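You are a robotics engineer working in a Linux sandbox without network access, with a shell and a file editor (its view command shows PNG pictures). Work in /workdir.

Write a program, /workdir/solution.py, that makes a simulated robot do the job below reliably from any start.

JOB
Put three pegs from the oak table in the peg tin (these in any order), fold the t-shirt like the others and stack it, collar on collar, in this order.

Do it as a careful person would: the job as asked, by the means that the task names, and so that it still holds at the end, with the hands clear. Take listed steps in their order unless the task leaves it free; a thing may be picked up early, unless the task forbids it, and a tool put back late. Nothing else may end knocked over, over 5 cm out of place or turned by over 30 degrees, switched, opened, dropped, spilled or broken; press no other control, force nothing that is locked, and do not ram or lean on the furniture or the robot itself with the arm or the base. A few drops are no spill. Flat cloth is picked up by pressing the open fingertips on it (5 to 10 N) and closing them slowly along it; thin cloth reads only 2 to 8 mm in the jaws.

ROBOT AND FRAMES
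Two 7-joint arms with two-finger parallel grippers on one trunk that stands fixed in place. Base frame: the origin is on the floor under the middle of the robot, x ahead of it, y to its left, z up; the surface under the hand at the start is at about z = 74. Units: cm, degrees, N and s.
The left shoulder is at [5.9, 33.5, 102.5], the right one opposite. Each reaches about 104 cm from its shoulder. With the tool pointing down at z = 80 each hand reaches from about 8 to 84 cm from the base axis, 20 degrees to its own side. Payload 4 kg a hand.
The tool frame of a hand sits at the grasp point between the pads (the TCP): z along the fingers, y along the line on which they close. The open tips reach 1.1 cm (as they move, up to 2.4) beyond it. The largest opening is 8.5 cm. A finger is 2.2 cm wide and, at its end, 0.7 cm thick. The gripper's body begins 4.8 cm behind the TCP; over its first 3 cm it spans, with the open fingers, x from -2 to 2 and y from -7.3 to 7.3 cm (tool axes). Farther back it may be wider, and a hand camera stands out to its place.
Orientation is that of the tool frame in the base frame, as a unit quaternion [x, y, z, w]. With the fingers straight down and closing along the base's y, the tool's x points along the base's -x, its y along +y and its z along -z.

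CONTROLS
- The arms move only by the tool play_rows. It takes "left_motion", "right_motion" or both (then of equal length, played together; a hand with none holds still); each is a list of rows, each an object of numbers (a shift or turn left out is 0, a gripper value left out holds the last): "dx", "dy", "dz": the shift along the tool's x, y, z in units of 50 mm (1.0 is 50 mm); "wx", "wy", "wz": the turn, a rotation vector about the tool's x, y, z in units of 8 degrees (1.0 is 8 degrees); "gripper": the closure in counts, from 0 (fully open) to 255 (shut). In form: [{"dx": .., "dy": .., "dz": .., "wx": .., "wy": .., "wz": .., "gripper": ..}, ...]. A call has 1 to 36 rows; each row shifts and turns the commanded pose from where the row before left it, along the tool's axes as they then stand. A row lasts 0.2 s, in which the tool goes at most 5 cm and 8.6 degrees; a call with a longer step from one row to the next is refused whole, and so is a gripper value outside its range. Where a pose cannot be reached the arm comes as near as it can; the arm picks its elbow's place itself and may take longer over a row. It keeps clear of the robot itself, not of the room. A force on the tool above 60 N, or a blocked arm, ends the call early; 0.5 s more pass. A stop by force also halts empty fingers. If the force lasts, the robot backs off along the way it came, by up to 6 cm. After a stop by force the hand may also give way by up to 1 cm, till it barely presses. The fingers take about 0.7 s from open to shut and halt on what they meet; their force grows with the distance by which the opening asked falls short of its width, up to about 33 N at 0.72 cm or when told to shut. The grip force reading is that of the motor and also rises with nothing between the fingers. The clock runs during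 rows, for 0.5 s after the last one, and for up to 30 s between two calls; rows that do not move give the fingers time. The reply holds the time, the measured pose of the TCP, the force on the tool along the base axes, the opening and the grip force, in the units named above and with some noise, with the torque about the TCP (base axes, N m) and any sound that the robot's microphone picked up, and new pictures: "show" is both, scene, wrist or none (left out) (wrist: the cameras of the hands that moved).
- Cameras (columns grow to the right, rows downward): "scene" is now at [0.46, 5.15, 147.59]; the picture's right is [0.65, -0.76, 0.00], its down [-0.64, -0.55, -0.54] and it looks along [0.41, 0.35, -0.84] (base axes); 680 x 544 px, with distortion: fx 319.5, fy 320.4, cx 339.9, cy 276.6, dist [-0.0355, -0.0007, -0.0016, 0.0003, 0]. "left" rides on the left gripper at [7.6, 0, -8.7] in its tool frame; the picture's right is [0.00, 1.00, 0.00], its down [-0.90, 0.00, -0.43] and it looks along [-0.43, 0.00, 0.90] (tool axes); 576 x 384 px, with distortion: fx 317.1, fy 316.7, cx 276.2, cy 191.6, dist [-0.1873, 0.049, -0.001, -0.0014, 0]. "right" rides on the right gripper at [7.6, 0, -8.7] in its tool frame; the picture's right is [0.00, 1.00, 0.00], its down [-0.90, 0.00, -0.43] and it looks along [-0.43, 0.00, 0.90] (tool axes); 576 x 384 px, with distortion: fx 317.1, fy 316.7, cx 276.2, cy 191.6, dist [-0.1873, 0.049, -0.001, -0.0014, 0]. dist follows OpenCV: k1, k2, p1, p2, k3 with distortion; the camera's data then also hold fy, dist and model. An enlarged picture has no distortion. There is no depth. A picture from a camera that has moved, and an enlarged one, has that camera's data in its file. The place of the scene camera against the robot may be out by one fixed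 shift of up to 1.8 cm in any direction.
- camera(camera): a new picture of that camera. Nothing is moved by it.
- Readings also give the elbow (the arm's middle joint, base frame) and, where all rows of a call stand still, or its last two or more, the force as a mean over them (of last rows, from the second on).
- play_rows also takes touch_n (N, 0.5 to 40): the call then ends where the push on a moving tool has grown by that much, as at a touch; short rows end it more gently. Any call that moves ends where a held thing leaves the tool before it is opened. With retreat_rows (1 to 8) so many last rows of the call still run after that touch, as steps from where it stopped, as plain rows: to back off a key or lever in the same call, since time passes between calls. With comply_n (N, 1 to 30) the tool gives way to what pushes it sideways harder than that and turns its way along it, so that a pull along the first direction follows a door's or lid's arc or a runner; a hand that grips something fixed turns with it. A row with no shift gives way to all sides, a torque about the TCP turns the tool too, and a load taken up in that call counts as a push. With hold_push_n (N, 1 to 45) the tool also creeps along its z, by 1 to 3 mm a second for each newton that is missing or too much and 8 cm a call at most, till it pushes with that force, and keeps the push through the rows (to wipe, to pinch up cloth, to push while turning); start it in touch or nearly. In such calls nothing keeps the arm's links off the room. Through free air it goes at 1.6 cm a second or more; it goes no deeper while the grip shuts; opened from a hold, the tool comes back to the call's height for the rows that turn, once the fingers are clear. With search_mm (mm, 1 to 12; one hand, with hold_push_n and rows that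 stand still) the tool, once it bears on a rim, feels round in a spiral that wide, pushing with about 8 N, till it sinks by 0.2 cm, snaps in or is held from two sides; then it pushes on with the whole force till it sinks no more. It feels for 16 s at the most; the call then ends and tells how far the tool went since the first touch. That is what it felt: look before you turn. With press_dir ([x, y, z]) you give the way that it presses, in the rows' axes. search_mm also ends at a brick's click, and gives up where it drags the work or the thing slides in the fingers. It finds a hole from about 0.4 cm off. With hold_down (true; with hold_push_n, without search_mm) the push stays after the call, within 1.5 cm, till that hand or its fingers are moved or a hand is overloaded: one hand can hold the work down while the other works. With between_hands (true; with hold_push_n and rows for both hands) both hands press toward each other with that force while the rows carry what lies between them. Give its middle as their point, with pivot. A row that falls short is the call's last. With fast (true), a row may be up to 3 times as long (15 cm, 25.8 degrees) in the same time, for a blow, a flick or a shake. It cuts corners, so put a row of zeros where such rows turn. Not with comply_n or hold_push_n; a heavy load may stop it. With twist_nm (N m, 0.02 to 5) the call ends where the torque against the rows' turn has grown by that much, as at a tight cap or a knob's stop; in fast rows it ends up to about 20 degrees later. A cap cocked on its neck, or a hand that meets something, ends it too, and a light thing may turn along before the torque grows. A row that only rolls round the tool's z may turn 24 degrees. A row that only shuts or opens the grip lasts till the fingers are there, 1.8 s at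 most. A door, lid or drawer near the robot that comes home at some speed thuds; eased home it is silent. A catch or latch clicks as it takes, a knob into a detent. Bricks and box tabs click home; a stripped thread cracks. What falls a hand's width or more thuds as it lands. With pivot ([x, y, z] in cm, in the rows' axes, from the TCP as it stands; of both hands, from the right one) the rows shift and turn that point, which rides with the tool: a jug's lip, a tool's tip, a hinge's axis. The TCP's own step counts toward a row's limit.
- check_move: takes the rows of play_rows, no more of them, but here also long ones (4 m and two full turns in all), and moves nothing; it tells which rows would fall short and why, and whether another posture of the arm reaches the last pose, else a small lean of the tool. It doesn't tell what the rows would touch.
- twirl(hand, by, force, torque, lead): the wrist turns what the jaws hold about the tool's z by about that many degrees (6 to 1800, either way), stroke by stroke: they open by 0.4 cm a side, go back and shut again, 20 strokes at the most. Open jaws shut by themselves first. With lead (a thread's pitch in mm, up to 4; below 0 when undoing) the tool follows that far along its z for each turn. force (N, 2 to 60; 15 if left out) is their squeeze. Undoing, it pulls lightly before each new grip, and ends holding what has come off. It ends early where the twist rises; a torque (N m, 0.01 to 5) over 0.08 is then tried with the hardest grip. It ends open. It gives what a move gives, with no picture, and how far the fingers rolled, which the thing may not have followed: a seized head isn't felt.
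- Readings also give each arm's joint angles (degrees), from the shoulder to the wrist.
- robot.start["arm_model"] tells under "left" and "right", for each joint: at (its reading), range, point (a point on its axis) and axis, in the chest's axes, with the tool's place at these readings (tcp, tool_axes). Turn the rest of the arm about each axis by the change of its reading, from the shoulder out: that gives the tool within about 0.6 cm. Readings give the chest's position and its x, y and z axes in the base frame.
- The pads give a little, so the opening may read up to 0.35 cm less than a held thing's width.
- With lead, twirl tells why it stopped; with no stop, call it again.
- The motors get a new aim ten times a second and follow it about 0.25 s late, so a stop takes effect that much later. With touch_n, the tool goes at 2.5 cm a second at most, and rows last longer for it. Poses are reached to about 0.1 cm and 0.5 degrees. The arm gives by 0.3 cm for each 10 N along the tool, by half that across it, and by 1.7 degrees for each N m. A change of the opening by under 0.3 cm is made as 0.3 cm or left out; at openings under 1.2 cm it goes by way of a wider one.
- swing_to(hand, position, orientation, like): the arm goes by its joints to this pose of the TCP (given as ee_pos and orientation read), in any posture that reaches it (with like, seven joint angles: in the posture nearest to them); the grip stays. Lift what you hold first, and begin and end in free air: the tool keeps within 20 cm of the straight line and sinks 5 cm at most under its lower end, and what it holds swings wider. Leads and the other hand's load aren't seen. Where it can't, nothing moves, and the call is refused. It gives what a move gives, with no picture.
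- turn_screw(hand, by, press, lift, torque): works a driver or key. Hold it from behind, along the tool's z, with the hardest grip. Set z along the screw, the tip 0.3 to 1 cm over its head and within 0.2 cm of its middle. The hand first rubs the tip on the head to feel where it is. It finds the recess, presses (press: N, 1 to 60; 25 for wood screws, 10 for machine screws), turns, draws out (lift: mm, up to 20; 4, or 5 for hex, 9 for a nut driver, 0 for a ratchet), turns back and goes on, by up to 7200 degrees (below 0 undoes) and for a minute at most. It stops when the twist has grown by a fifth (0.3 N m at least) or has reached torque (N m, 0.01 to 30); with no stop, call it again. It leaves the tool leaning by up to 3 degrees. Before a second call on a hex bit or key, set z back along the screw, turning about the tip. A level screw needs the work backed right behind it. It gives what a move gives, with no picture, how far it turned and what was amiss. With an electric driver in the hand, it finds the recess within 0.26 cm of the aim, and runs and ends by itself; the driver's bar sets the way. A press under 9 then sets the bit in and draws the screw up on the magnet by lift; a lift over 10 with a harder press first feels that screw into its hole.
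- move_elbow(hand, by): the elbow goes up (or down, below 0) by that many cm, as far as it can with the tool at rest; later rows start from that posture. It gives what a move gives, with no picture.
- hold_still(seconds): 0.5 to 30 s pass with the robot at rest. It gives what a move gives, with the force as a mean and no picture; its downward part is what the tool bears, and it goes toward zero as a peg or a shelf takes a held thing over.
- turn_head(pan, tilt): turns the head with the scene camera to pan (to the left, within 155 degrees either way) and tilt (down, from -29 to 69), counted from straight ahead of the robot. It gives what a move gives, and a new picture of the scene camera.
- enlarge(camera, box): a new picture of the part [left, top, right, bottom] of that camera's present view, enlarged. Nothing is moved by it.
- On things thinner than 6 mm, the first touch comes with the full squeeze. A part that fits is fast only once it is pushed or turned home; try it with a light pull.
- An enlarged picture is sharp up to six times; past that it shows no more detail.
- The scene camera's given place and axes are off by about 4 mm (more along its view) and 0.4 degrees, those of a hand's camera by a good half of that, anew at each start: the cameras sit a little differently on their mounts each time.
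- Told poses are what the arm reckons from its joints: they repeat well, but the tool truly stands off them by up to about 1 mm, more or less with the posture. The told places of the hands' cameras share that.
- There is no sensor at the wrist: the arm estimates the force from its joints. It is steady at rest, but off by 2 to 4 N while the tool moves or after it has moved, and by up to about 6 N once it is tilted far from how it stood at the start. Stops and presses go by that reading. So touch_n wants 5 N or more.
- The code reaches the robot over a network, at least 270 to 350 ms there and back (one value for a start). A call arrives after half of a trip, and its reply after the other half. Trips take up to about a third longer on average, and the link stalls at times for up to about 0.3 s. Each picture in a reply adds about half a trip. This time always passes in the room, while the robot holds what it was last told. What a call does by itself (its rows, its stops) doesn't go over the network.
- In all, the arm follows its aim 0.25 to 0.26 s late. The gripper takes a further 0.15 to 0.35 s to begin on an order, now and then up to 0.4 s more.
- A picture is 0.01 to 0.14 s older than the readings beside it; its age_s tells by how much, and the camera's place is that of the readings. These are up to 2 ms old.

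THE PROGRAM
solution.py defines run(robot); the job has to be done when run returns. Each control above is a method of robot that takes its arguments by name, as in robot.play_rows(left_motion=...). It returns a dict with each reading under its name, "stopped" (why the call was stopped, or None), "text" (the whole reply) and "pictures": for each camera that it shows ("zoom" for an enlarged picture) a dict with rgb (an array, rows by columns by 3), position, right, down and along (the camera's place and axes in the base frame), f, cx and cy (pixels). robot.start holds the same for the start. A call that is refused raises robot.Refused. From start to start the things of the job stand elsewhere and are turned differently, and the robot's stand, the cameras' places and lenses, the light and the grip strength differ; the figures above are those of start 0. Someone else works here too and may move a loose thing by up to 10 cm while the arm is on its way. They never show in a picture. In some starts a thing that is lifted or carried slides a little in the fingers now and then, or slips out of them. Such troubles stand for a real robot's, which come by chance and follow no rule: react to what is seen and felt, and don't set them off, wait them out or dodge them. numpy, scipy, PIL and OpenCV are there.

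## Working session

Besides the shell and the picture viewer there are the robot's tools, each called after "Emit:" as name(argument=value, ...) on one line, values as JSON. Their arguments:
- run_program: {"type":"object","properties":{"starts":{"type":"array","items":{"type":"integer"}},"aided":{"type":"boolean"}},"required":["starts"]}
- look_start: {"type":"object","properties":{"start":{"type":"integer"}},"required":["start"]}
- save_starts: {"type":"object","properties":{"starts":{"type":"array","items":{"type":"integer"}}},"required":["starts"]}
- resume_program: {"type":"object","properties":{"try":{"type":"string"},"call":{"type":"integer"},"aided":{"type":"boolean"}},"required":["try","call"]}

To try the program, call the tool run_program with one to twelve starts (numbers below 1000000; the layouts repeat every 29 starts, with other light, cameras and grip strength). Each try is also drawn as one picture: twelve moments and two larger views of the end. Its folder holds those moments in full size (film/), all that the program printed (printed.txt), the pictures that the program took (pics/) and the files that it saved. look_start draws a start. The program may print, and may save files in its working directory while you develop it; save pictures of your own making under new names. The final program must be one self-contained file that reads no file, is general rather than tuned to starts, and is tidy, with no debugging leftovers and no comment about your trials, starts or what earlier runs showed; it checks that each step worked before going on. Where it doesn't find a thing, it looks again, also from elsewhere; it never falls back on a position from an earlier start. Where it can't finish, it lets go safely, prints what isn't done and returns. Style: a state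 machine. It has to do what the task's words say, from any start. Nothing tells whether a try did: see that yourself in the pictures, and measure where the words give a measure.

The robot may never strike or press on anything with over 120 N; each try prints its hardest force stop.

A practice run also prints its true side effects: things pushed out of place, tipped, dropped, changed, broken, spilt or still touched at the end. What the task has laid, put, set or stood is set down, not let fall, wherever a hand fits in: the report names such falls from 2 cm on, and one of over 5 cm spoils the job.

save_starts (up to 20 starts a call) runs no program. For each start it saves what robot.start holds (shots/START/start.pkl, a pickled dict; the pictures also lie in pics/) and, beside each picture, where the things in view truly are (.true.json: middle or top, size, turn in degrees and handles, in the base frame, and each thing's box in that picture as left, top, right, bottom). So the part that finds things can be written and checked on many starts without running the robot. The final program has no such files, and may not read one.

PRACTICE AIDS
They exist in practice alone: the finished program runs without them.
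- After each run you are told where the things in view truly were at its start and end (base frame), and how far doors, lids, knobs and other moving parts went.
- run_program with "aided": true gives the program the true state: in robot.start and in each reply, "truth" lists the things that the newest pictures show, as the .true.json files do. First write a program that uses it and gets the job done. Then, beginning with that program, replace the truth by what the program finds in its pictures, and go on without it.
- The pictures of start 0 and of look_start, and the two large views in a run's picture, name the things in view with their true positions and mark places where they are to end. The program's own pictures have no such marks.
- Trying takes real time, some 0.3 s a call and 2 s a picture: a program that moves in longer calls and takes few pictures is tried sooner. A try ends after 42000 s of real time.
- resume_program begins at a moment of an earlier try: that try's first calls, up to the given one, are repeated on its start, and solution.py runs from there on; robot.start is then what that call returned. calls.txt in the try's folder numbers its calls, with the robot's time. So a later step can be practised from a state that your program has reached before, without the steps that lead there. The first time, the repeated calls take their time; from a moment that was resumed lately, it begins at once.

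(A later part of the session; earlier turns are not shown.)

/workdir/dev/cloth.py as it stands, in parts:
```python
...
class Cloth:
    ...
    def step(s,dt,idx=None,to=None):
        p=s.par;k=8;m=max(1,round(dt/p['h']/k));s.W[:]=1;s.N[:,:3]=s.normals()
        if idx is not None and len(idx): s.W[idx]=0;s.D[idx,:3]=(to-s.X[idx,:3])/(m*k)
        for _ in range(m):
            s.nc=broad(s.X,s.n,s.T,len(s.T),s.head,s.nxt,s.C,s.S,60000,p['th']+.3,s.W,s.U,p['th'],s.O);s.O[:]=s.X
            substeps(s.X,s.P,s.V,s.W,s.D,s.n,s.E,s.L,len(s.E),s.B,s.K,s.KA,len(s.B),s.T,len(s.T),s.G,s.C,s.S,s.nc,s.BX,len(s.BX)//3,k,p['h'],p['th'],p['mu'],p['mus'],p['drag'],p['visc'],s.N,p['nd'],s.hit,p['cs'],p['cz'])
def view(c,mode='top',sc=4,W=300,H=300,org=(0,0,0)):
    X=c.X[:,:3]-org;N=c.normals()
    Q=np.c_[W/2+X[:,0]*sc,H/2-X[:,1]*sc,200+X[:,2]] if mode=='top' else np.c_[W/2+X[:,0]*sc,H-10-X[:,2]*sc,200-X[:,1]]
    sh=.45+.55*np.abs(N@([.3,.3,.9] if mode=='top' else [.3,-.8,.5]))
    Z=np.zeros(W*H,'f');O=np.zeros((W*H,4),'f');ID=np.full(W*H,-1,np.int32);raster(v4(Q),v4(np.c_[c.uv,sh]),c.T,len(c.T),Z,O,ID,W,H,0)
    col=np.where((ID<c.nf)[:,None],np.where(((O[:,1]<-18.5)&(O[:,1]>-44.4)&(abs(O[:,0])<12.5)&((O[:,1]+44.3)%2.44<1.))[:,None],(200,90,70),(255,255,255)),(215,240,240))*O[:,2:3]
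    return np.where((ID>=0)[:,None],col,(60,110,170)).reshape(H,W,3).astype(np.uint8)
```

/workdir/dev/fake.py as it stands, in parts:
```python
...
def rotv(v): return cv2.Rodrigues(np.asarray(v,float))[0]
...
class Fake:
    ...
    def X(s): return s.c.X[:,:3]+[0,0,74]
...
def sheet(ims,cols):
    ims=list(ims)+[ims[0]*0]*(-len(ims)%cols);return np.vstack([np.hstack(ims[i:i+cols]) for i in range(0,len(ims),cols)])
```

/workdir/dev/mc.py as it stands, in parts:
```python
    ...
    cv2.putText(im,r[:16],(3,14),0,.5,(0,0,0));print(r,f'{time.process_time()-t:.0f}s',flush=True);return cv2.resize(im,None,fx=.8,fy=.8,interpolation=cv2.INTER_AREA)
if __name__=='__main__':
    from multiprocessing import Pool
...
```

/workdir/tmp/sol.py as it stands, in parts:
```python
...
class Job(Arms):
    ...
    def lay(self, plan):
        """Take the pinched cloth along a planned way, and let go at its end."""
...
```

View /workdir/tmp/a.png

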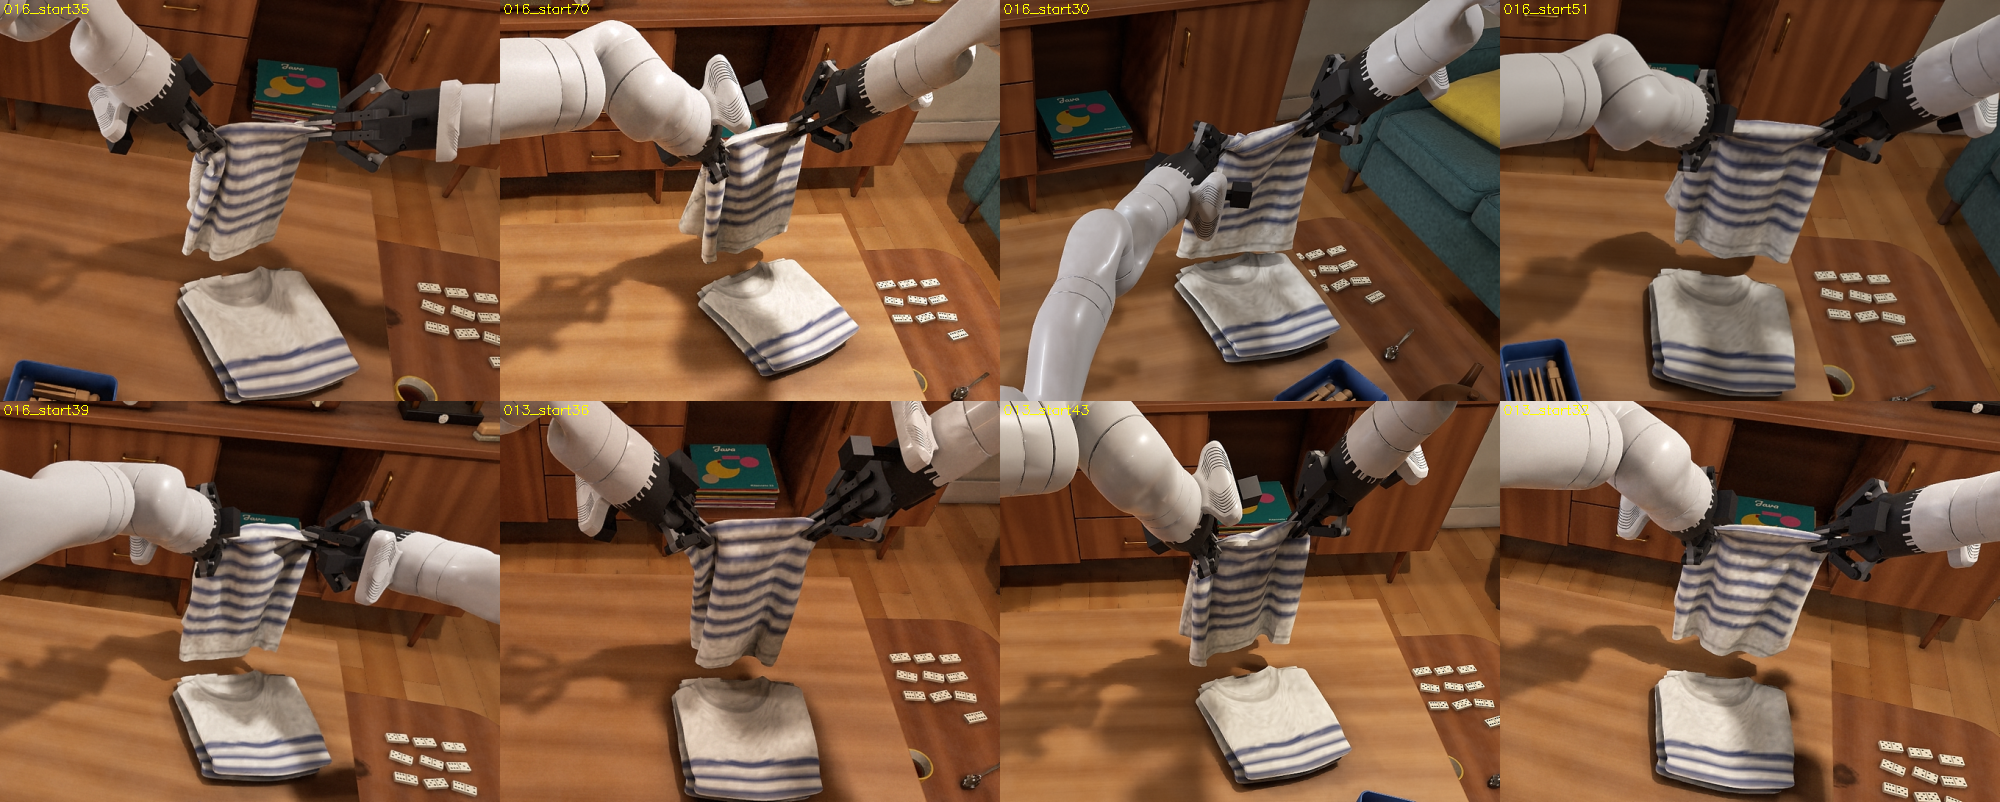

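```bash
cd /workdir; cat dev/cloth.py; sed -n 1,200p dev/fake.py
```

```text
"""Offline two-layer t-shirt model (XPBD) and a z-buffer."""
import numpy as np,cv2
from scipy.spatial import Delaunay
from jit import Kernel
@Kernel
def broad(X:'V',n:'i',T:'I',nt:'i',head:'I',nxt:'I',C:'I',S:'F',cap:'i',rad:'f',Wt:'F',U:'V',th:'f',O:'V'):
    for i in range(32768): head[i]=-1
    for i in range(n):
        p=X[i]*0.5
        k=(floor(p.x)&31)+(floor(p.y)&31)*32+(floor(p.z)&31)*1024
        nxt[i]=head[k];head[k]=i
    m=0
    for t in range(nt):
        ia=T[t*3];ib=T[t*3+1];ic=T[t*3+2];a=X[ia];b=X[ib];c=X[ic]
        lo=(min(a,min(b,c))-rad)*0.5;hi=(max(a,max(b,c))+rad)*0.5
        e1=b-a;e2=c-a;nn=cross(e1,e2);A=sqrt(dot(nn,nn))+0.000001;nn=nn/A
        gv=cross(e2,nn)/A;gw=cross(nn,e1)/A;tol=-0.6*rad;fx=Wt[ia]+Wt[ib]+Wt[ic]
        x0=floor(lo.x);x1=min(floor(hi.x),x0+6)+1;y0=floor(lo.y);y1=min(floor(hi.y),y0+6)+1;z0=floor(lo.z);z1=min(floor(hi.z),z0+6)+1
        for z in range(z0,z1):
            for y in range(y0,y1):
                for x in range(x0,x1):
                    i=head[(x&31)+(y&31)*32+(z&31)*1024]
                    while i>=0:
                        d=X[i]-a;h=dot(d,nn)
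                        if abs(h)<rad:
                            v=dot(d,gv);w=dot(d,gw)
                            if min(min(v,w),1.0-v-w)>tol and i!=ia and i!=ib and i!=ic and m<cap:
                                if Wt[i]>0.0 or fx>2.5:
                                    q=U[i]-(U[ia]+U[ib]+U[ic])*0.33333
                                    if dot(q,q)>3.0 or abs(q.z)>0.1:
                                        C[m*2]=i;C[m*2+1]=t
                                        d=O[i]-O[ia];g=dot(d,cross(O[ib]-O[ia],O[ic]-O[ia]))
                                        if abs(h)>0.4*th: g=h
                                        S[m]=1.0
                                        if g<0.0: S[m]=-1.0
                                        m+=1
                        i=nxt[i]
    return m
@Kernel
def substeps(X:'V',P:'V',Vv:'V',Wt:'F',D:'V',n:'i',E:'I',L:'F',ne:'i',B:'I',K:'V',KA:'F',nb:'i',T:'I',nt:'i',G:'V',C:'I',S:'F',nc:'i',BX:'V',nbx:'i',ns:'i',h:'f',th:'f',mu:'f',mus:'f',drag:'f',visc:'f',N:'V',nd:'f',hit:'I',cs:'f',cz:'f'):
    gr=vec(0.0,0.0,-981.0)*h
    for s in range(ns):
        for i in range(n):
            x=X[i];P[i]=x
            if Wt[i]>0.0:
                v=Vv[i]*(1.0-drag*h)+gr;q=dot(v,N[i]);v=v-N[i]*q*min(0.5,h*nd*(abs(q)+20.0));X[i]=x+v*h
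            else: X[i]=x+D[i]
        for e in range(nb):
            i0=B[e*4];i1=B[e*4+1];i2=B[e*4+2];i3=B[e*4+3];k=K[e]
            c=(X[i0]*k.x+X[i1]*k.y+X[i2]*k.z+X[i3]*k.w)*KA[e]
            X[i0]-=c*k.x*Wt[i0];X[i1]-=c*k.y*Wt[i1];X[i2]-=c*k.z*Wt[i2];X[i3]-=c*k.w*Wt[i3]
        for e in range(ne):
            i0=E[e*2];i1=E[e*2+1];w0=Wt[i0];w1=Wt[i1];a=X[i0];b=X[i1];d=b-a
            q=1.0-L[e]/sqrt(dot(d,d)+0.000001)
            q=max(q,q*cs)
            c=(d*q+(d-P[i1]+P[i0])*visc)/(w0+w1+0.0001)
            X[i0]=a+c*w0;X[i1]=b-c*w1
        if s&1==0:
            for t in range(nt):
                a=X[T[t*3]];e1=X[T[t*3+1]]-a;e2=X[T[t*3+2]]-a;nn=cross(e1,e2);A=1.0/(sqrt(dot(nn,nn))+0.000001);nn=nn*A
                G[t*3]=nn;G[t*3+1]=cross(e2,nn)*A;G[t*3+2]=cross(nn,e1)*A
        for j in range(nc):
            i=C[j*2];t=C[j*2+1]*3;ia=T[t];d=X[i]-X[ia];nn=G[t]*S[j];pen=th-dot(d,nn)
            if pen>0.0:
                bv=dot(d,G[t+1]);bw=dot(d,G[t+2]);bu=1.0-bv-bw
                if min(min(bv,bw),bu)>-0.06:
                    ib=T[t+1];ic=T[t+2];pen=min(pen,max(cz,0.012-0.0016*X[i].z))
                    r=X[i]-P[i]-(X[ia]-P[ia])*bu-(X[ib]-P[ib])*bv-(X[ic]-P[ic])*bw
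                    r=r-nn*dot(r,nn);fr=mus*max(0.05,min(1.0,2.0-0.2*X[i].z))
                    c=(nn*pen-r*min(1.0,fr*pen/sqrt(dot(r,r)+0.000000000001)))/(Wt[i]+Wt[ia]*bu*bu+Wt[ib]*bv*bv+Wt[ic]*bw*bw+0.05)
                    X[i]+=c*Wt[i];X[ia]-=c*bu*Wt[ia];X[ib]-=c*bv*Wt[ib];X[ic]-=c*bw*Wt[ic]
        for i in range(n):
            x=X[i]
            if Wt[i]>0.0:
                for j in range(nbx):
                    d=x-BX[j*3];sz=BX[j*3+1];pz=sz.z-abs(d.z)
                    if pz>0.0:
                        ax=BX[j*3+2];lx=dot(d,ax);ay=vec(-ax.y,ax.x,0.0);ly=dot(d,ay);px=sz.x-abs(lx);py=sz.y-abs(ly)
                        if px>0.0 and py>0.0:
                            hit[j]+=1;nn=vec(0.0,0.0,1.0);pen=pz
                            if j==0:
                                if px<pen: pen=px;nn=ax*(lx/abs(lx))
                                if py<pen: pen=py;nn=ay*(ly/abs(ly))
                                if d.z<0.0 and pen==pz: nn=-nn
                            else:
                                pen=sz.z-d.z
                                if px<pen: pen=px;nn=ax*(lx/abs(lx))
                                if py<pen: pen=py;nn=ay*(ly/abs(ly))
                            pen=min(pen,0.1);r=x-P[i];r=r-nn*dot(r,nn)
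                            x=x+nn*pen-r*min(1.0,mu*pen/sqrt(dot(r,r)+0.000000000001))
                X[i]=x
            v=(x-P[i])/h;Vv[i]=v*min(1.0,250.0/sqrt(dot(v,v)+0.000001))
    return 0
@Kernel
def raster(Q:'V',A:'V',T:'I',nt:'i',Z:'F',O:'V',ID:'I',W:'i',H:'i',base:'i'):
    for t in range(nt):
        a=Q[T[t*3]];b=Q[T[t*3+1]];c=Q[T[t*3+2]];lo=min(a,min(b,c));hi=max(a,max(b,c))
        if lo.z<=0.0: continue
        e1=b-a;e2=c-a;ar=e1.x*e2.y-e1.y*e2.x
        if abs(ar)<0.000001: continue
        for y in range(max(0,floor(lo.y)),min(H,floor(hi.y)+2)):
            for x in range(max(0,floor(lo.x)),min(W,floor(hi.x)+2)):
                dx=float(x)-a.x;dy=float(y)-a.y;v=(dx*e2.y-dy*e2.x)/ar;w=(e1.x*dy-e1.y*dx)/ar;u=1.0-v-w
                if min(u,min(v,w))>=-0.0001:
                    z=a.z*u+b.z*v+c.z*w;k=y*W+x
                    if z>Z[k]:
                        Z[k]=z;O[k]=A[T[t*3]]*u+A[T[t*3+1]]*v+A[T[t*3+2]]*w;ID[k]=base+t
    return 0
# right half of the outline, from the neck's middle to the hem's middle; 1 = the edge from this point on is sewn
HALF=[((0,-2),0),((5.5,0),1),((6.8,-1.9),1),((15.5,-5.8),1),((26.5,-12),0),((21.3,-21),1),((17.3,-20.2),1),((17.4,-49.5),0),((0,-49.5),0)]
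PAR=dict(h=1/1600,th=.24,mu=.7,mus=.8,drag=1.5,visc=.05,bend=.003,nd=.05,step=1.4,cs=.2,cz=.003)
def v4(a): return np.ascontiguousarray(np.pad(np.asarray(a,np.float32),((0,0),(0,4-np.shape(a)[1]))))
class Cloth:
    def __init__(s,half=None,**par):
        s.par=p=dict(PAR,**par);st=p['step'];half=half or HALF
        ring=half[:-1]+[((-half[i][0][0],half[i][0][1]),half[i-1][1]) for i in range(len(half)-1,0,-1)]
        s.poly=poly=np.array([r[0] for r in ring],np.float32);pts=[];sew=[];key=[]
        for i,(a,sw) in enumerate(ring):
            a=np.array(a,float);b=poly[(i+1)%len(ring)];n=max(1,round(np.linalg.norm(b-a)/st));key.append(len(pts))
            for j in range(n): pts.append(a+(b-a)*j/n);sew.append(sw or (j==0 and ring[i-1][1]))
        for r,y in enumerate(np.arange(poly[:,1].min()+st*.866,0,st*.866)):
            for x in (np.arange(-30,31)+.5*(r%2))*st:
                if cv2.pointPolygonTest(poly,(float(x),float(y)),True)>.55*st: pts.append((x,y));sew.append(0)
        pts=np.array(pts,float);sew=np.array(sew,bool);T=Delaunay(pts).simplices
        e1,e2=pts[T[:,1]]-pts[T[:,0]],pts[T[:,2]]-pts[T[:,0]];ar=e1[:,0]*e2[:,1]-e1[:,1]*e2[:,0]
        T=T[(np.abs(ar)>.05)&np.array([cv2.pointPolygonTest(poly,tuple(map(float,c)),False)>0 for c in pts[T].mean(1)])]
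        n=len(pts);back=np.arange(n);back[~sew]=n+np.arange((~sew).sum())
        s.uv=np.vstack([pts,pts[~sew]]);s.side=np.r_[np.where(sew,0,1),-np.ones((~sew).sum())];s.n=len(s.uv)
        s.nf=len(T);s.T=np.ascontiguousarray(np.vstack([T,back[T][:,::-1]]),np.int32)
        i3=int(np.argmax(poly[:,0]));ih=len(half)-2
        s.keys=[key[len(ring)-ih],key[ih],key[len(ring)-i3],key[i3],key[0]]
        s.keys[2],s.keys[3]=s.keys[3],s.keys[2]
        ed={}
        for t,tri in enumerate(s.T):
            for j in range(3): ed.setdefault(tuple(sorted((tri[j],tri[(j+1)%3]))),[]).append((tri[(j+2)%3],t<s.nf))
        rs=np.random.RandomState(0);E=np.array(list(ed),np.int32);s.E=np.ascontiguousarray(E[rs.permutation(len(E))]);s.L=np.linalg.norm(s.uv[s.E[:,0]]-s.uv[s.E[:,1]],axis=1).astype('f')
        B=[];K=[]
        for (a,b),o in ed.items():
            for f in (True,False):
                q=[v for v,ff in o if ff==f]
                if len(q)==2:
                    ids=[a,b]+q;k=np.linalg.svd(np.vstack([s.uv[ids].T,np.ones(4)]))[2][-1];B.append(ids);K.append(k)
        o=rs.permutation(len(B));s.B=np.ascontiguousarray(np.array(B,np.int32)[o]);s.K=np.ascontiguousarray(np.array(K,'f')[o]);s.KA=np.full(len(B),p['bend']/(1+p['bend']),'f')
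        s.U=v4(np.c_[s.uv,s.side*.2]);s.X=v4(np.c_[s.uv,.1+p['th']*(s.side+1)/2]);s.P=s.X.copy();s.O=s.X.copy();s.V=s.X*0;s.D=s.X*0;s.N=s.X*0;s.W=np.ones(s.n,'f')
        s.head=np.zeros(32768,np.int32);s.nxt=np.zeros(s.n,np.int32);s.C=np.zeros(120000,np.int32);s.S=np.zeros(60000,'f');s.G=np.zeros((len(s.T)*3,4),'f');s.hit=np.zeros(8,np.int32)
        s.boxes([((0,0,-1.5),(200,200,1.5),0)])
    def boxes(s,L): s.BX=v4([v for c,z,a in L for v in (c,np.add(z,.1),(np.cos(a),np.sin(a),0))])
    def normals(s):
        X=s.X[:,:3];f=np.cross(X[s.T[:,1]]-X[s.T[:,0]],X[s.T[:,2]]-X[s.T[:,0]]);f[s.nf:]*=-1
        N=np.stack([np.bincount(s.T.ravel(),np.repeat(f[:,k],3),s.n) for k in range(3)],1);return N/(np.linalg.norm(N,axis=1)[:,None]+1e-9)
    def step(s,dt,idx=None,to=None):
        p=s.par;k=8;m=max(1,round(dt/p['h']/k));s.W[:]=1;s.N[:,:3]=s.normals()
        if idx is not None and len(idx): s.W[idx]=0;s.D[idx,:3]=(to-s.X[idx,:3])/(m*k)
        for _ in range(m):
            s.nc=broad(s.X,s.n,s.T,len(s.T),s.head,s.nxt,s.C,s.S,60000,p['th']+.3,s.W,s.U,p['th'],s.O);s.O[:]=s.X
            substeps(s.X,s.P,s.V,s.W,s.D,s.n,s.E,s.L,len(s.E),s.B,s.K,s.KA,len(s.B),s.T,len(s.T),s.G,s.C,s.S,s.nc,s.BX,len(s.BX)//3,k,p['h'],p['th'],p['mu'],p['mus'],p['drag'],p['visc'],s.N,p['nd'],s.hit,p['cs'],p['cz'])
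def view(c,mode='top',sc=4,W=300,H=300,org=(0,0,0)):
    X=c.X[:,:3]-org;N=c.normals()
    Q=np.c_[W/2+X[:,0]*sc,H/2-X[:,1]*sc,200+X[:,2]] if mode=='top' else np.c_[W/2+X[:,0]*sc,H-10-X[:,2]*sc,200-X[:,1]]
    sh=.45+.55*np.abs(N@([.3,.3,.9] if mode=='top' else [.3,-.8,.5]))
    Z=np.zeros(W*H,'f');O=np.zeros((W*H,4),'f');ID=np.full(W*H,-1,np.int32);raster(v4(Q),v4(np.c_[c.uv,sh]),c.T,len(c.T),Z,O,ID,W,H,0)
    col=np.where((ID<c.nf)[:,None],np.where(((O[:,1]<-18.5)&(O[:,1]>-44.4)&(abs(O[:,0])<12.5)&((O[:,1]+44.3)%2.44<1.))[:,None],(200,90,70),(255,255,255)),(215,240,240))*O[:,2:3]
    return np.where((ID>=0)[:,None],col,(60,110,170)).reshape(H,W,3).astype(np.uint8)
"""Offline stand-in for the robot, with the cloth model."""
import sys,os,pickle,json,glob,numpy as np,cv2
sys.path.insert(0,'/workdir/dev')
from scipy.spatial.transform import Rotation as Rot
import cloth as CL
from lay import things
HANDS=('left','right')
def rotv(v): return cv2.Rodrigues(np.asarray(v,float))[0]
def logm(R): return cv2.Rodrigues(R)[0].ravel()
class Kin:
    def __init__(s,m):
        P=np.array(m['point']+[m['tcp']],float)+[0,0,102.48];A=np.array(m['axis'],float);A/=np.linalg.norm(A,axis=1)[:,None];T=np.array(m['tool_axes']).T
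        for j in range(7):
            R=rotv(A[j]*np.radians(-m['at'][j]));P[j+1:]=(P[j+1:]-P[j])@R.T+P[j];A[j+1:]=A[j+1:]@R.T;T=R@T
        s.P,s.A,s.T=P,A,Rot.from_matrix(T).as_matrix();s.lim=np.array(m['range'],float);s.q=np.array(m['at'],float);s.upd()
    def fk(s,q):
        P=s.P.copy();A=s.A.copy();T=s.T
        for j in range(7):
            R=rotv(A[j]*np.radians(q[j]));P[j+1:]=(P[j+1:]-P[j])@R.T+P[j];A[j+1:]=A[j+1:]@R.T;T=R@T
        return P,A,T
    def upd(s): s.pts,_,s.R=s.fk(s.q);s.p=s.pts[7]
    def ik(s,p,R,q):
        for it in range(40):
            P,A,T=s.fk(q);e=np.r_[p-P[7],30*logm(R@T.T)]
            if np.linalg.norm(e)<.02: break
            J=np.vstack([np.cross(A,P[7]-P[:7]).T,30*A.T]);w=np.ones(7)
            for k in range(2):
                dq=np.degrees(w*(J.T@np.linalg.solve((J*w)@J.T+.5*np.eye(6),e)));bad=(q+dq>s.lim[:,1]-2)|(q+dq<s.lim[:,0]+2)
                if not bad.any(): break
                w[bad]=.001
            q=np.clip(q+dq*min(1,15/(np.abs(dq).max()+1e-9)),s.lim[:,0]+2,s.lim[:,1]-2)
        return q,np.linalg.norm(e)
    def balls(s,w):
        P=s.pts;L=[]
        for a,b,r in((P[1],P[3],5),(P[3],P[5],4.6),(P[5],s.p-s.R[:,2]*10,4.5)): L+=[(*(a+(b-a)*t),r) for t in np.linspace(0,1,9)]
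        for y in(-1,1): L+=[(*(s.p+s.R@[0,y*(w*.33+2.6),-4]),2),(*(s.p+s.R@[0,y*(w*.5+.5),0]),1.1),(*(s.p+s.R@[0,y*2,-8]),3)]
        return np.array(L+[(*(s.p+s.R@[7.6,0,-10.5]),2.8)])
TABLES={0:(21,77),1:(28,31),2:(22,28),3:(29,73),4:(27,57),5:(21,77),6:(33,68),7:(21.5,50),8:(32,51),9:(22,37),10:(31,70),11:(31,51),12:(23,46),13:(21,51.5),14:(21.5,46.5),15:(26,51),16:(23.5,48),17:(26.5,51),18:(23,59),19:(21.5,48),20:(22.5,53),21:(21.5,48),22:(34,57),23:(36,72),24:(22.5,46.5),25:(22,43),26:(21,77),27:(26,60),28:(33,62)}
HIDDEN={10:dict(pile=((73,-14),-95)),18:dict(tin=((74.8,41.7),35)),23:dict(pile=((68,-14),-93),tin=((52.5,17),100)),27:dict(pile=((66,-17),-68),tin=((41,-11),110))}
def ext(w): return np.interp(w,[0,4.5,6.5,8.5],[2.4,2.2,1.8,1.1])
def make_ball(c,rs):
    idx=np.where(np.linalg.norm(c.uv-[rs.uniform(-10,10),rs.uniform(-38,-22)],axis=1)<1.6)[0];c.X[:,2]=.1+c.par['th']*(1-c.side)/2;c.X[:,0]*=-1
    for d,T in(((0,0,46),1.6),((0,0,0),.8),((rs.randn(),rs.randn(),-34),1.6)):
        for i in range(int(T/.05)): c.step(.05,idx,c.X[idx,:3]+np.array(d)/int(T/.05))
    for i in range(24): c.step(.05)
class Fake:
    class Refused(Exception): pass
    def __init__(s,start,seed=0,state=None,**par):
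        s.rs=rs=np.random.RandomState(start*1000+seed);L=start%29;s.base=pickle.load(open(f'/workdir/shots/{L}/start.pkl','rb'))
        cwd=os.getcwd();os.chdir('/workdir');T=things(L);os.chdir(cwd);g=lambda n:[t for t in T if t['name']==n];hid=HIDDEN.get(L,{})
        s.arm={h:Kin(s.base['arm_model'][h]) for h in HANDS};s.w={h:8.5 for h in HANDS};s.aim=dict(s.w);s.held={h:None for h in HANDS};s.peg={h:None for h in HANDS};s.F={h:np.zeros(3) for h in HANDS}
        s.pile=hid.get('pile') or (g('folded white t-shirt')[0]['centre'][:2],g('folded white t-shirt')[0]['yaw'])
        s.tin=hid.get('tin') or (g('peg tin')[0]['centre'][:2],g('peg tin')[0]['yaw'])
        s.pegs=[dict(p=np.array(t['centre'],float),R=rotv([0,0,np.radians(t['yaw'])])) for t in g('peg')]
        x,y=TABLES[L];s.table=(x,x+72,y-100,y);s.head=list(s.base['head pan, tilt'])
        s.c=c=CL.Cloth(**par);sh=g('white t-shirt')[0]
        if state is None:
            B=np.load('/workdir/dev/balls.npy');c.X[:]=B[(start+seed*7)%len(B)];m=c.X[:,:2].mean(0);d=c.X[c.keys[3],:2]-m;e=np.array(sh['own_corners'][3][:2])-sh['centre'][:2];a=np.arctan2(e[1],e[0])-np.arctan2(d[1],d[0])
            c.X[:,:2]=(c.X[:,:2]-m)@rotv([0,0,a])[:2,:2].T+sh['centre'][:2]
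        else: state(s)
        c.V[:]=0;c.O[:]=c.X;s.setboxes();s.t=0;s.active=0;s.awake=0;s.notes=[];s.film=[];s.sm={h:(s.arm[h].p.copy(),s.arm[h].R.copy()) for h in HANDS};s.lastfilm=-9;s.cam=None;s.calls=0
        s.start=dict(s.base);s.start.update(s.reply())
    def setboxes(s):
        t=s.table;s.boxes=[(((t[0]+t[1])/2,(t[2]+t[3])/2,-1.5),(36,50,1.5),0),((*s.pile[0],2.05),(10.75,12.2,2.05),np.radians(s.pile[1])),((*s.tin[0],2.25),(7.5,5,2.25),np.radians(s.tin[1])),((-10,0,-1.5),(22,50,1.5),0)]
        s.c.boxes(s.boxes)
    def note(s,x):
        if not s.notes or s.notes[-1][1][:14]!=x[:14]: s.notes.append((round(s.t,1),x))
    def X(s): return s.c.X[:,:3]+[0,0,74]
    def truth(s):
        X=s.X();r=lambda a:np.round(a,1).astype(float).round(1).tolist()
        return [dict(name='white t-shirt',centre=r(X.mean(0)),own_corners=r(X[s.c.keys[:4]]),neck=r(X[s.c.keys[4]]),lies_open=0,top_z=r(X[:,2].max())),dict(name='dolly tin',top=[*s.tin[0],74.4],yaw=s.tin[1]),dict(name='peg tin',centre=[*s.tin[0],76.2],yaw=s.tin[1]),
          dict(name='folded white t-shirt',centre=[*s.pile[0],77.1],yaw=s.pile[1])]+[dict(name='peg',centre=r(p['p']),yaw=float(np.degrees(np.arctan2(p['R'][1,0],p['R'][0,0])))) for p in s.pegs]
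    def reply(s,stopped=None,text='',cams=()):
        r=dict(stopped=stopped,text=text,t=round(s.t,1),truth=s.truth(),pictures={k:s.picture(k) for k in cams});r['head pan, tilt']=list(s.head);s.calls+=1
        for h,a in s.arm.items():
            o=s.w[h]
            r.update({h+'_ee_pos':a.p.round(2).tolist(),h+'_orientation':Rot.from_matrix(a.R).as_quat().round(3).tolist(),h+'_contact_force':(s.F[h]+s.rs.randn(3)*.7).round(1).tolist(),h+'_opening':round(o,2),h+'_joint angles':a.q.round(1).tolist(),h+'_elbow':a.pts[3].tolist()})
        return r
    def picture(s,k,box=None): return s.cam.shoot(s,k,box) if s.cam else {}
    def floor(s,p):
        z=-1e3
        for j,(c,sz,a) in enumerate(s.boxes[:3]):
            l=(p[:2]-c[:2])@rotv([0,0,a])[:2,:2]
            if (np.abs(l)<sz[:2]).all(): z=max(z,74.4 if j==2 and (np.abs(l)<np.array(sz[:2])-.3).all() else 74+c[2]+sz[2])
        return z
    def contact(s,h):
        """Depth of the deepest fingertip corner under what bears it."""
        a=s.arm[h];w=s.w[h];pen=-9
        if a.p[2]>84: return pen
        for y in(-1,1):
            for x in(-.8,.8):
                for o in(0.,.7):
                    p=a.p+a.R@[x,y*(w/2+o),ext(w)];z=s.floor(p)
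                    if s.held[h] is None and x>0 and o==0: lay=min(.9,.06*(np.linalg.norm(s.c.X[:,:2]-p[:2],axis=1)<1.4).sum())
                    elif s.held[h] is not None: lay=.1
                    elif x<0 and o==0: lay=0
                    pen=max(pen,z+lay-p[2])
        if s.peg[h] is not None:
            q=s.peg[h][0]
            for e in(-4.8,4.8): p=q['p']+q['R'][:,0]*e;pen=max(pen,s.floor(p)+.8-p[2])
        return pen
    def fingers(s,h,dt):
        a=s.arm[h];c=s.c;w0=s.w[h];aim=s.aim[h];tip=a.p+a.R[:,2]*ext(w0)
        if aim<w0-.01:
            if s.peg[h] is None and s.held[h] is None and aim<1.5:
                for q in s.pegs:
                    l=(q['p']-a.p)@a.R
                    if abs(l[0])<4.5 and abs(l[1])<w0/2 and -1<l[2]<2.4 and abs(q['R'][:,0]@a.R[:,1])<.5:
                        l[1]=0;x=a.R.T@q['R'][:,0];x[1]=0;x/=np.linalg.norm(x);s.peg[h]=(q,l,np.column_stack([x,[0,1,0],np.cross(x,[0,1,0])]))
            if s.held[h] is None and s.peg[h] is None and w0>2:
                l=(s.X()-tip)@a.R;near=(np.abs(l[:,1])<w0/2+.1)&(np.abs(l[:,0])<1.3)&(l[:,2]>-3.5)&(l[:,2]<(1.6 if s.contact(h)>-.3 else .2))
                if near.sum()>=1 and (np.abs(l[near,1]).max()>w0/2-1.6):
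                    i=np.where(near)[0];l0=l[i];l1=l0.copy();l1[:,1]*=.12;l1[:,2]=np.minimum(l0[:,2],0)*.5-.25-np.maximum(w0/2-np.abs(l0[:,1])-.3,0)*.9
                    s.held[h]=dict(i=i,l0=l0,l1=l1,w0=w0,min=min(.9,.15+.03*len(i)));s.awake=1.2
            lo=1.6 if s.peg[h] is not None else s.held[h]['min'] if s.held[h] else 0
            s.w[h]=max(aim,lo,w0-12*dt)
        elif aim>w0+.01:
            s.w[h]=min(aim,w0+12*dt)
            if s.held[h] and s.w[h]>1.3: s.held[h]=None
            if s.peg[h] is not None and s.w[h]>1.8:
                q=s.peg[h][0];z=s.floor(q['p'])+.8
                if q['p'][2]-z>1.5: s.note(f'peg fell {q["p"][2]-z:.1f}')
                q['p'][2]=z;q['R']=rotv([0,0,np.arctan2(q['R'][1,0],q['R'][0,0])]);s.peg[h]=None
        if s.peg[h] is not None: q,l,R=s.peg[h];q['p']=a.p+a.R@l;q['R']=a.R@R
    def tick(s,dt):
        for _ in range(max(1,round(dt/.05))):
            s.t+=.05;idx=[];to=[]
            for h,a in s.arm.items():
                s.fingers(h,.05);p,R=s.sm[h];p=p+(a.p-p)*.33;R=R@rotv(logm(R.T@a.R)*.33);s.sm[h]=(p,R);H=s.held[h]
                if H:
                    f=np.clip((H['w0']-s.w[h])/(H['w0']-H['min']),0,1);idx.append(H['i']);to.append(p+(H['l0']+(H['l1']-H['l0'])*f+[0,0,ext(s.w[h])])@R.T-[0,0,74]);s.awake=1.2
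            if s.awake>0:
                s.awake-=.05;s.active+=.05
                s.c.step(.05,*((np.concatenate(idx),np.vstack(to)) if idx else ()))
                if s.awake<=0: s.c.V[:]=0
                if s.c.hit[2]>200: s.note('cloth on tin')
                s.c.hit[:]=0
                if s.active-s.lastfilm>=s.filmdt or s.awake<=0: s.lastfilm=s.active;s.snap()
    filmdt=1e9
    def snap(s):
        im=CL.view(s.c,org=(55,(s.table[2]+s.table[3])/2,0),sc=2.6,W=220,H=280);yc=(s.table[2]+s.table[3])/2
        px=lambda p:(int(110+(p[0]-55)*2.6),int(140-(p[1]-yc)*2.6))
        for c,sz,a in s.boxes[:3]: cv2.polylines(im,[np.array([px(c[:2]+rotv([0,0,a])[:2,:2]@(np.array(k)*sz[:2])) for k in((1,1),(1,-1),(-1,-1),(-1,1))])],True,(0,0,0))
        for k,i in enumerate(s.c.keys): cv2.putText(im,'1234n'[k],px(s.c.X[i]),0,.4,(0,0,255),1)
        for h,a in s.arm.items(): cv2.circle(im,px(a.p),3,(0,200,0),-1)
        im=np.ascontiguousarray(np.rot90(im));cv2.putText(im,f'{s.t:.0f}',(2,12),0,.4,(0,255,255));s.film.append(im)
    def forces(s):
        for h in HANDS: s.F[h]=np.array([0,0,max(0,s.contact(h))*33.])
        if all(s.held.values()):
            i,j=[s.held[h]['i'] for h in HANDS];c=s.c;over=np.linalg.norm(c.X[i,None,:3]-c.X[j,:3],axis=2)-np.linalg.norm(c.uv[i,None]-c.uv[j],axis=2)
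            f=max(0,over.max()+.5)*2.5;u=s.arm['right'].p-s.arm['left'].p;u/=np.linalg.norm(u);s.F['left']+=u*f;s.F['right']-=u*f
            if f>14: s.note(f'overstretch {f:.0f}')
    def clash(s):
        A,B=[s.arm[h].balls(s.w[h]) for h in HANDS];gap=(np.linalg.norm(A[:,None,:3]-B[:,:3],axis=2)-A[:,3:]-B[:,3]).min()
        for b in np.vstack([A[18:],B[18:]]):
            if b[2]<86 and b[3]>1.5:
                for j,(c,sz,a) in enumerate(s.boxes[:3]):
                    l=np.abs((b[:3]-c-[0,0,74])@rotv([0,0,a]))-sz
                    if np.linalg.norm(np.maximum(l,0))<b[3]: s.note(f'body hits box{j}')
        return gap
    def play_rows(s,left_motion=None,right_motion=None,show=None,touch_n=None,fast=False,hold_push_n=None,press_dir=None):
        M={h:m for h,m in zip(HANDS,(left_motion,right_motion)) if m};n=len(next(iter(M.values())));k=3 if fast else 1
        if n>36 or any(len(m)!=n for m in M.values()): raise s.Refused('rows')
        D={h:np.array([[r.get(x,0) for x in('dx','dy','dz','wx','wy','wz')] for r in m])*[5,5,5,8,8,8] for h,m in M.items()}
        for d in D.values():
            if np.linalg.norm(d[:,:3],axis=1).max()>5*k or np.linalg.norm(d[:,3:],axis=1).max()>8.6*k: raise s.Refused(f'step too long {np.linalg.norm(d[:,:3],axis=1).max()} {np.linalg.norm(d[:,3:],axis=1).max()}')
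        s.tick(.2);cmd={h:(s.arm[h].p.copy(),s.arm[h].R.copy()) for h in M};s.forces();F0={h:s.F[h].copy() for h in M};stop=None;text=''
        for i in range(n):
            m=2 if not touch_n else max(2,int(np.ceil(max(np.linalg.norm(d[i,:3]) for d in D.values())/.25)))
            for h in M:
                if 'gripper' in M[h][i]:
                    if not 0<=M[h][i]['gripper']<=255: raise s.Refused('gripper')
                    s.aim[h]=8.5*(1-M[h][i]['gripper']/255)
            if all(not d[i].any() for d in D.values()) and any('gripper' in M[h][i] for h in M): m=7
            for j in range(1,m+1):
                for h in M:
                    p,R=cmd[h];a=s.arm[h]
                    if hold_push_n: p[2]-=np.clip((hold_push_n/33-s.contact(h))*.6,-.16,.16)
                    a.q,e=a.ik(p+R@D[h][i,:3]*j/m,R@rotv(np.radians(D[h][i,3:])*j/m),a.q);a.upd()
                    if e>.5: text=f'{h} hand out of reach row {i} q={a.q.round()} p={a.p.round()}'
                if s.clash()<1: text='hand out of reach: would meet the other arm'
                s.tick(.1);s.forces()
                if touch_n and any(np.linalg.norm(s.F[h]-F0[h])>touch_n for h in M): stop='touch'
                if any(np.linalg.norm(s.F[h])>60 for h in M): stop='force';s.note('FORCE STOP')
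                if stop: break
            if text: s.note(text)
            if stop or text: break
            cmd={h:(p+R@D[h][i,:3],R@rotv(np.radians(D[h][i,3:]))) for h,(p,R) in cmd.items()}
        s.tick(.8);s.forces()
        return s.reply(stop,text,{'both':['scene',*M],'scene':['scene'],'wrist':list(M)}.get(show,()))
    def swing_to(s,hand,position,orientation,like=None):
        a=s.arm[hand];q,e=a.ik(np.array(position),Rot.from_quat(orientation).as_matrix(),np.array(like,float))
        if e>.3: raise s.Refused('swing')
        a.q=q;a.upd();s.sm[hand]=(a.p.copy(),a.R.copy());s.tick(1.5);s.t+=6;return s.reply()
    def turn_head(s,pan,tilt): s.head=[pan,tilt];s.tick(1.5);return s.reply(cams=['scene'])
    def hold_still(s,seconds): s.tick(seconds+.4);return s.reply()
    def camera(s,camera): s.tick(.5);return s.reply(cams=[camera])
    def enlarge(s,camera,box): s.tick(.5);r=s.reply();r['pictures']={'zoom':s.picture(camera,box)};return r
def sheet(ims,cols):
    ims=list(ims)+[ims[0]*0]*(-len(ims)%cols);return np.vstack([np.hstack(ims[i:i+cols]) for i in range(0,len(ims),cols)])
```

```bash
cd /workdir; export OMP_NUM_THREADS=1 OPENBLAS_NUM_THREADS=1; cat > dev/flare.py <<'E'
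"""flare.py: the half fold alone on the stand-in cloth, with hands that are only frames."""
import sys;sys.path.insert(0,'/workdir/dev')
import numpy as np,cv2,cloth as CL
from fake import rotv,sheet
def strip(w,**par):
    c=CL.Cloth(**par);u,v=c.uv.T;th=c.par['th'];lay=(c.side+1)/2*th;X=np.zeros((c.n,3));X[:,0]=v+24.75;y=u.copy();z=lay+6*th
    for sg,base,r in((1,4.2*th,1),(-1,2.0*th,1)):
        d=sg*u-w/2+.5;m=d>0;R=(6*th-base)/2+lay[m]*1.0+.05;R0=(6*th-base)/2+.5*th;zc=6*th-(6*th-base)/2;t=np.minimum(d[m]/R0,np.pi)
        y[m]=sg*(w/2-.5+R*np.sin(t)-np.maximum(d[m]-np.pi*R0,0));z[m]=zc+R*np.cos(t)
    X[:,1]=-y;X[:,2]=z;c.X[:,:3]=X;c.O[:]=c.X;c.P[:]=c.X
    for i in range(14): c.step(.05)
    return c
def widths(c,ax=1):
    v=c.uv[:,1];f=lambda m:np.ptp(c.X[m,ax])
    return np.round([f(v<-46),f(abs(v+24.75)<3),f(v>-9),abs(c.X[c.keys[0],ax]-c.X[c.keys[1],ax]),c.X[:,2].max()],1)
def run(c,span=13,path=None,w0=7.,speed=20,show=None):
    """path: (x, z, extra span, roll in, pitch[, seconds])"""
    H=[]
    for sg in(1,-1):
        l=c.X[:,:3]-[0,sg*span/2,0];i=np.where((abs(l[:,0])<w0/2+.1)&(abs(l[:,1])<1.3))[0];l0=l[i];l1=l0.copy();l1[:,0]*=.12;l1[:,2]=l0[:,2]*.5+.25+np.maximum(w0/2-abs(l0[:,0])-.3,0)*.9;H.append((sg,i,l0,l1))
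    idx=np.concatenate([h[1] for h in H])
    def to(p,f=1): return np.vstack([(l0+(l1-l0)*f)@(rotv([0,np.radians(p[4]),0])@rotv([-sg*np.radians(p[3]),0,0])).T+[p[0],sg*(span+p[2])/2,p[1]] for sg,i,l0,l1 in H])
    p=np.zeros(5)
    for f in np.linspace(0,1,14)[1:]: c.step(.05,idx,to(p,f))
    sm=p.copy();out=[]
    for k,q in enumerate(path):
        T=q[5] if len(q)>5 else max(np.hypot(*(np.array(q[:2])-p[:2]))/speed,.2);q=np.array(q[:5],float);n=max(1,round(T/.05))
        for j in range(1,n+1): sm+=(p+(q-p)*j/n-sm)*.33;c.step(.05,idx,to(sm))
        p=q
        if show is not None and k==show: out.append(widths(c))
    for j in range(10): sm+=(p-sm)*.33;c.step(.05,idx,to(sm))
    for j in range(14): c.step(.05)
    return out+[widths(c)]
def base(roll=0,ex=0,hold=1.5,up=None,drag=0,top=24):
    return [(0,14,0,0,0,*([up*.55] if up else [])),(0,top+3,ex,roll,0,*([up*.45] if up else [])),(0,top+3,ex,roll,0,hold),(0,23.7,ex,roll,0),(-1.5,21,ex,roll,0),(-11.5,12,ex,roll*.6,0),(-22-drag,3.5,ex,0,-26),(-24.5-drag,1.8,ex,0,-26)]
def trial(name,w=20.4,par={},**k):
    c=strip(w,**par);a=widths(c);r=run(c,show=2,**k);print(f'{name:22s} strip',a,'hang',r[0],'end',r[1],flush=True)
    im=CL.view(c,org=(c.X[:,0].mean(),0,0),sc=7,W=240,H=240);im=np.ascontiguousarray(np.rot90(im));cv2.putText(im,name,(2,12),0,.4,(0,255,255));return im
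if __name__=='__main__':
    V=[('base',dict(path=base())),('roll45',dict(path=base(45))),('roll-30',dict(path=base(-30))),('span10',dict(path=base(),span=10)),('span16',dict(path=base(),span=16)),
       ('fast',dict(path=base(up=.4,hold=.05),speed=40)),('hold5',dict(path=base(hold=5))),('taut1.5',dict(path=base(ex=1.5))),('slack2',dict(path=base(ex=-2))),('drag10',dict(path=base(drag=10))),('w18.3',dict(path=base(),w=18.3,span=12)),('w18.3 span8',dict(path=base(),w=18.3,span=8))]
    cv2.imwrite('tmp/a.png',sheet([trial(n,**k) for n,k in V],6))
E
time python dev/flare.py
```

```text
base                   strip [20.2 19.6 20.   7.2  2.6] hang [20.3 19.7 22.4 12.1 30.9] end [21.4 20.5 22.4 15.2  4.1]
roll45                 strip [20.2 19.6 20.   7.2  2.6] hang [14.  22.3 17.3  1.5 30.6] end [14.7 20.6 22.   2.9  3.9]
roll-30                strip [20.2 19.6 20.   7.2  2.6] hang [22.8 16.7 25.1 21.1 31.7] end [25.1 19.3 23.3 20.9  4.3]
span10                 strip [20.2 19.6 20.   7.2  2.6] hang [19.1 18.3 20.7 10.3 30.7] end [20.8 19.5 21.4  9.3  4.5]
span16                 strip [20.2 19.6 20.   7.2  2.6] hang [21.3 20.  25.8 13.8 31. ] end [23.5 20.6 26.2 15.1  4.4]
fast                   strip [20.2 19.6 20.   7.2  2.6] hang [20.4 19.7 23.2 10.9 26.6] end [19.4 20.7 21.8  9.5  4.3]
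hold5                  strip [20.2 19.6 20.   7.2  2.6] hang [20.3 19.7 22.4 12.1 30.9] end [20.9 20.5 22.5 14.2  3.9]
taut1.5                strip [20.2 19.6 20.   7.2  2.6] hang [20.  21.3 22.1 13.  30.9] end [22.  20.9 22.9 14.   4.1]
slack2                 strip [20.2 19.6 20.   7.2  2.6] hang [19.7 17.7 21.7 10.6 30.9] end [19.7 20.4 22.2 11.2  4.3]
drag10                 strip [20.2 19.6 20.   7.2  2.6] hang [20.3 19.7 22.4 12.1 30.9] end [21.5 20.5 22.7 15.   4. ]
w18.3                  strip [17.9 17.5 18.5  3.2  2.7] hang [19.7 17.4 21.6 10.2 30.8] end [21.8 17.8 22.3 12.8  4.5]
w18.3 span8            strip [17.9 17.5 18.5  3.2  2.7] hang [16.9 17.8 18.6  5.6 30.5] end [18.  18.3 18.9  5.   4.9]
real	2m14.377s
user	2m14.210s
sys	0m0.080s
```

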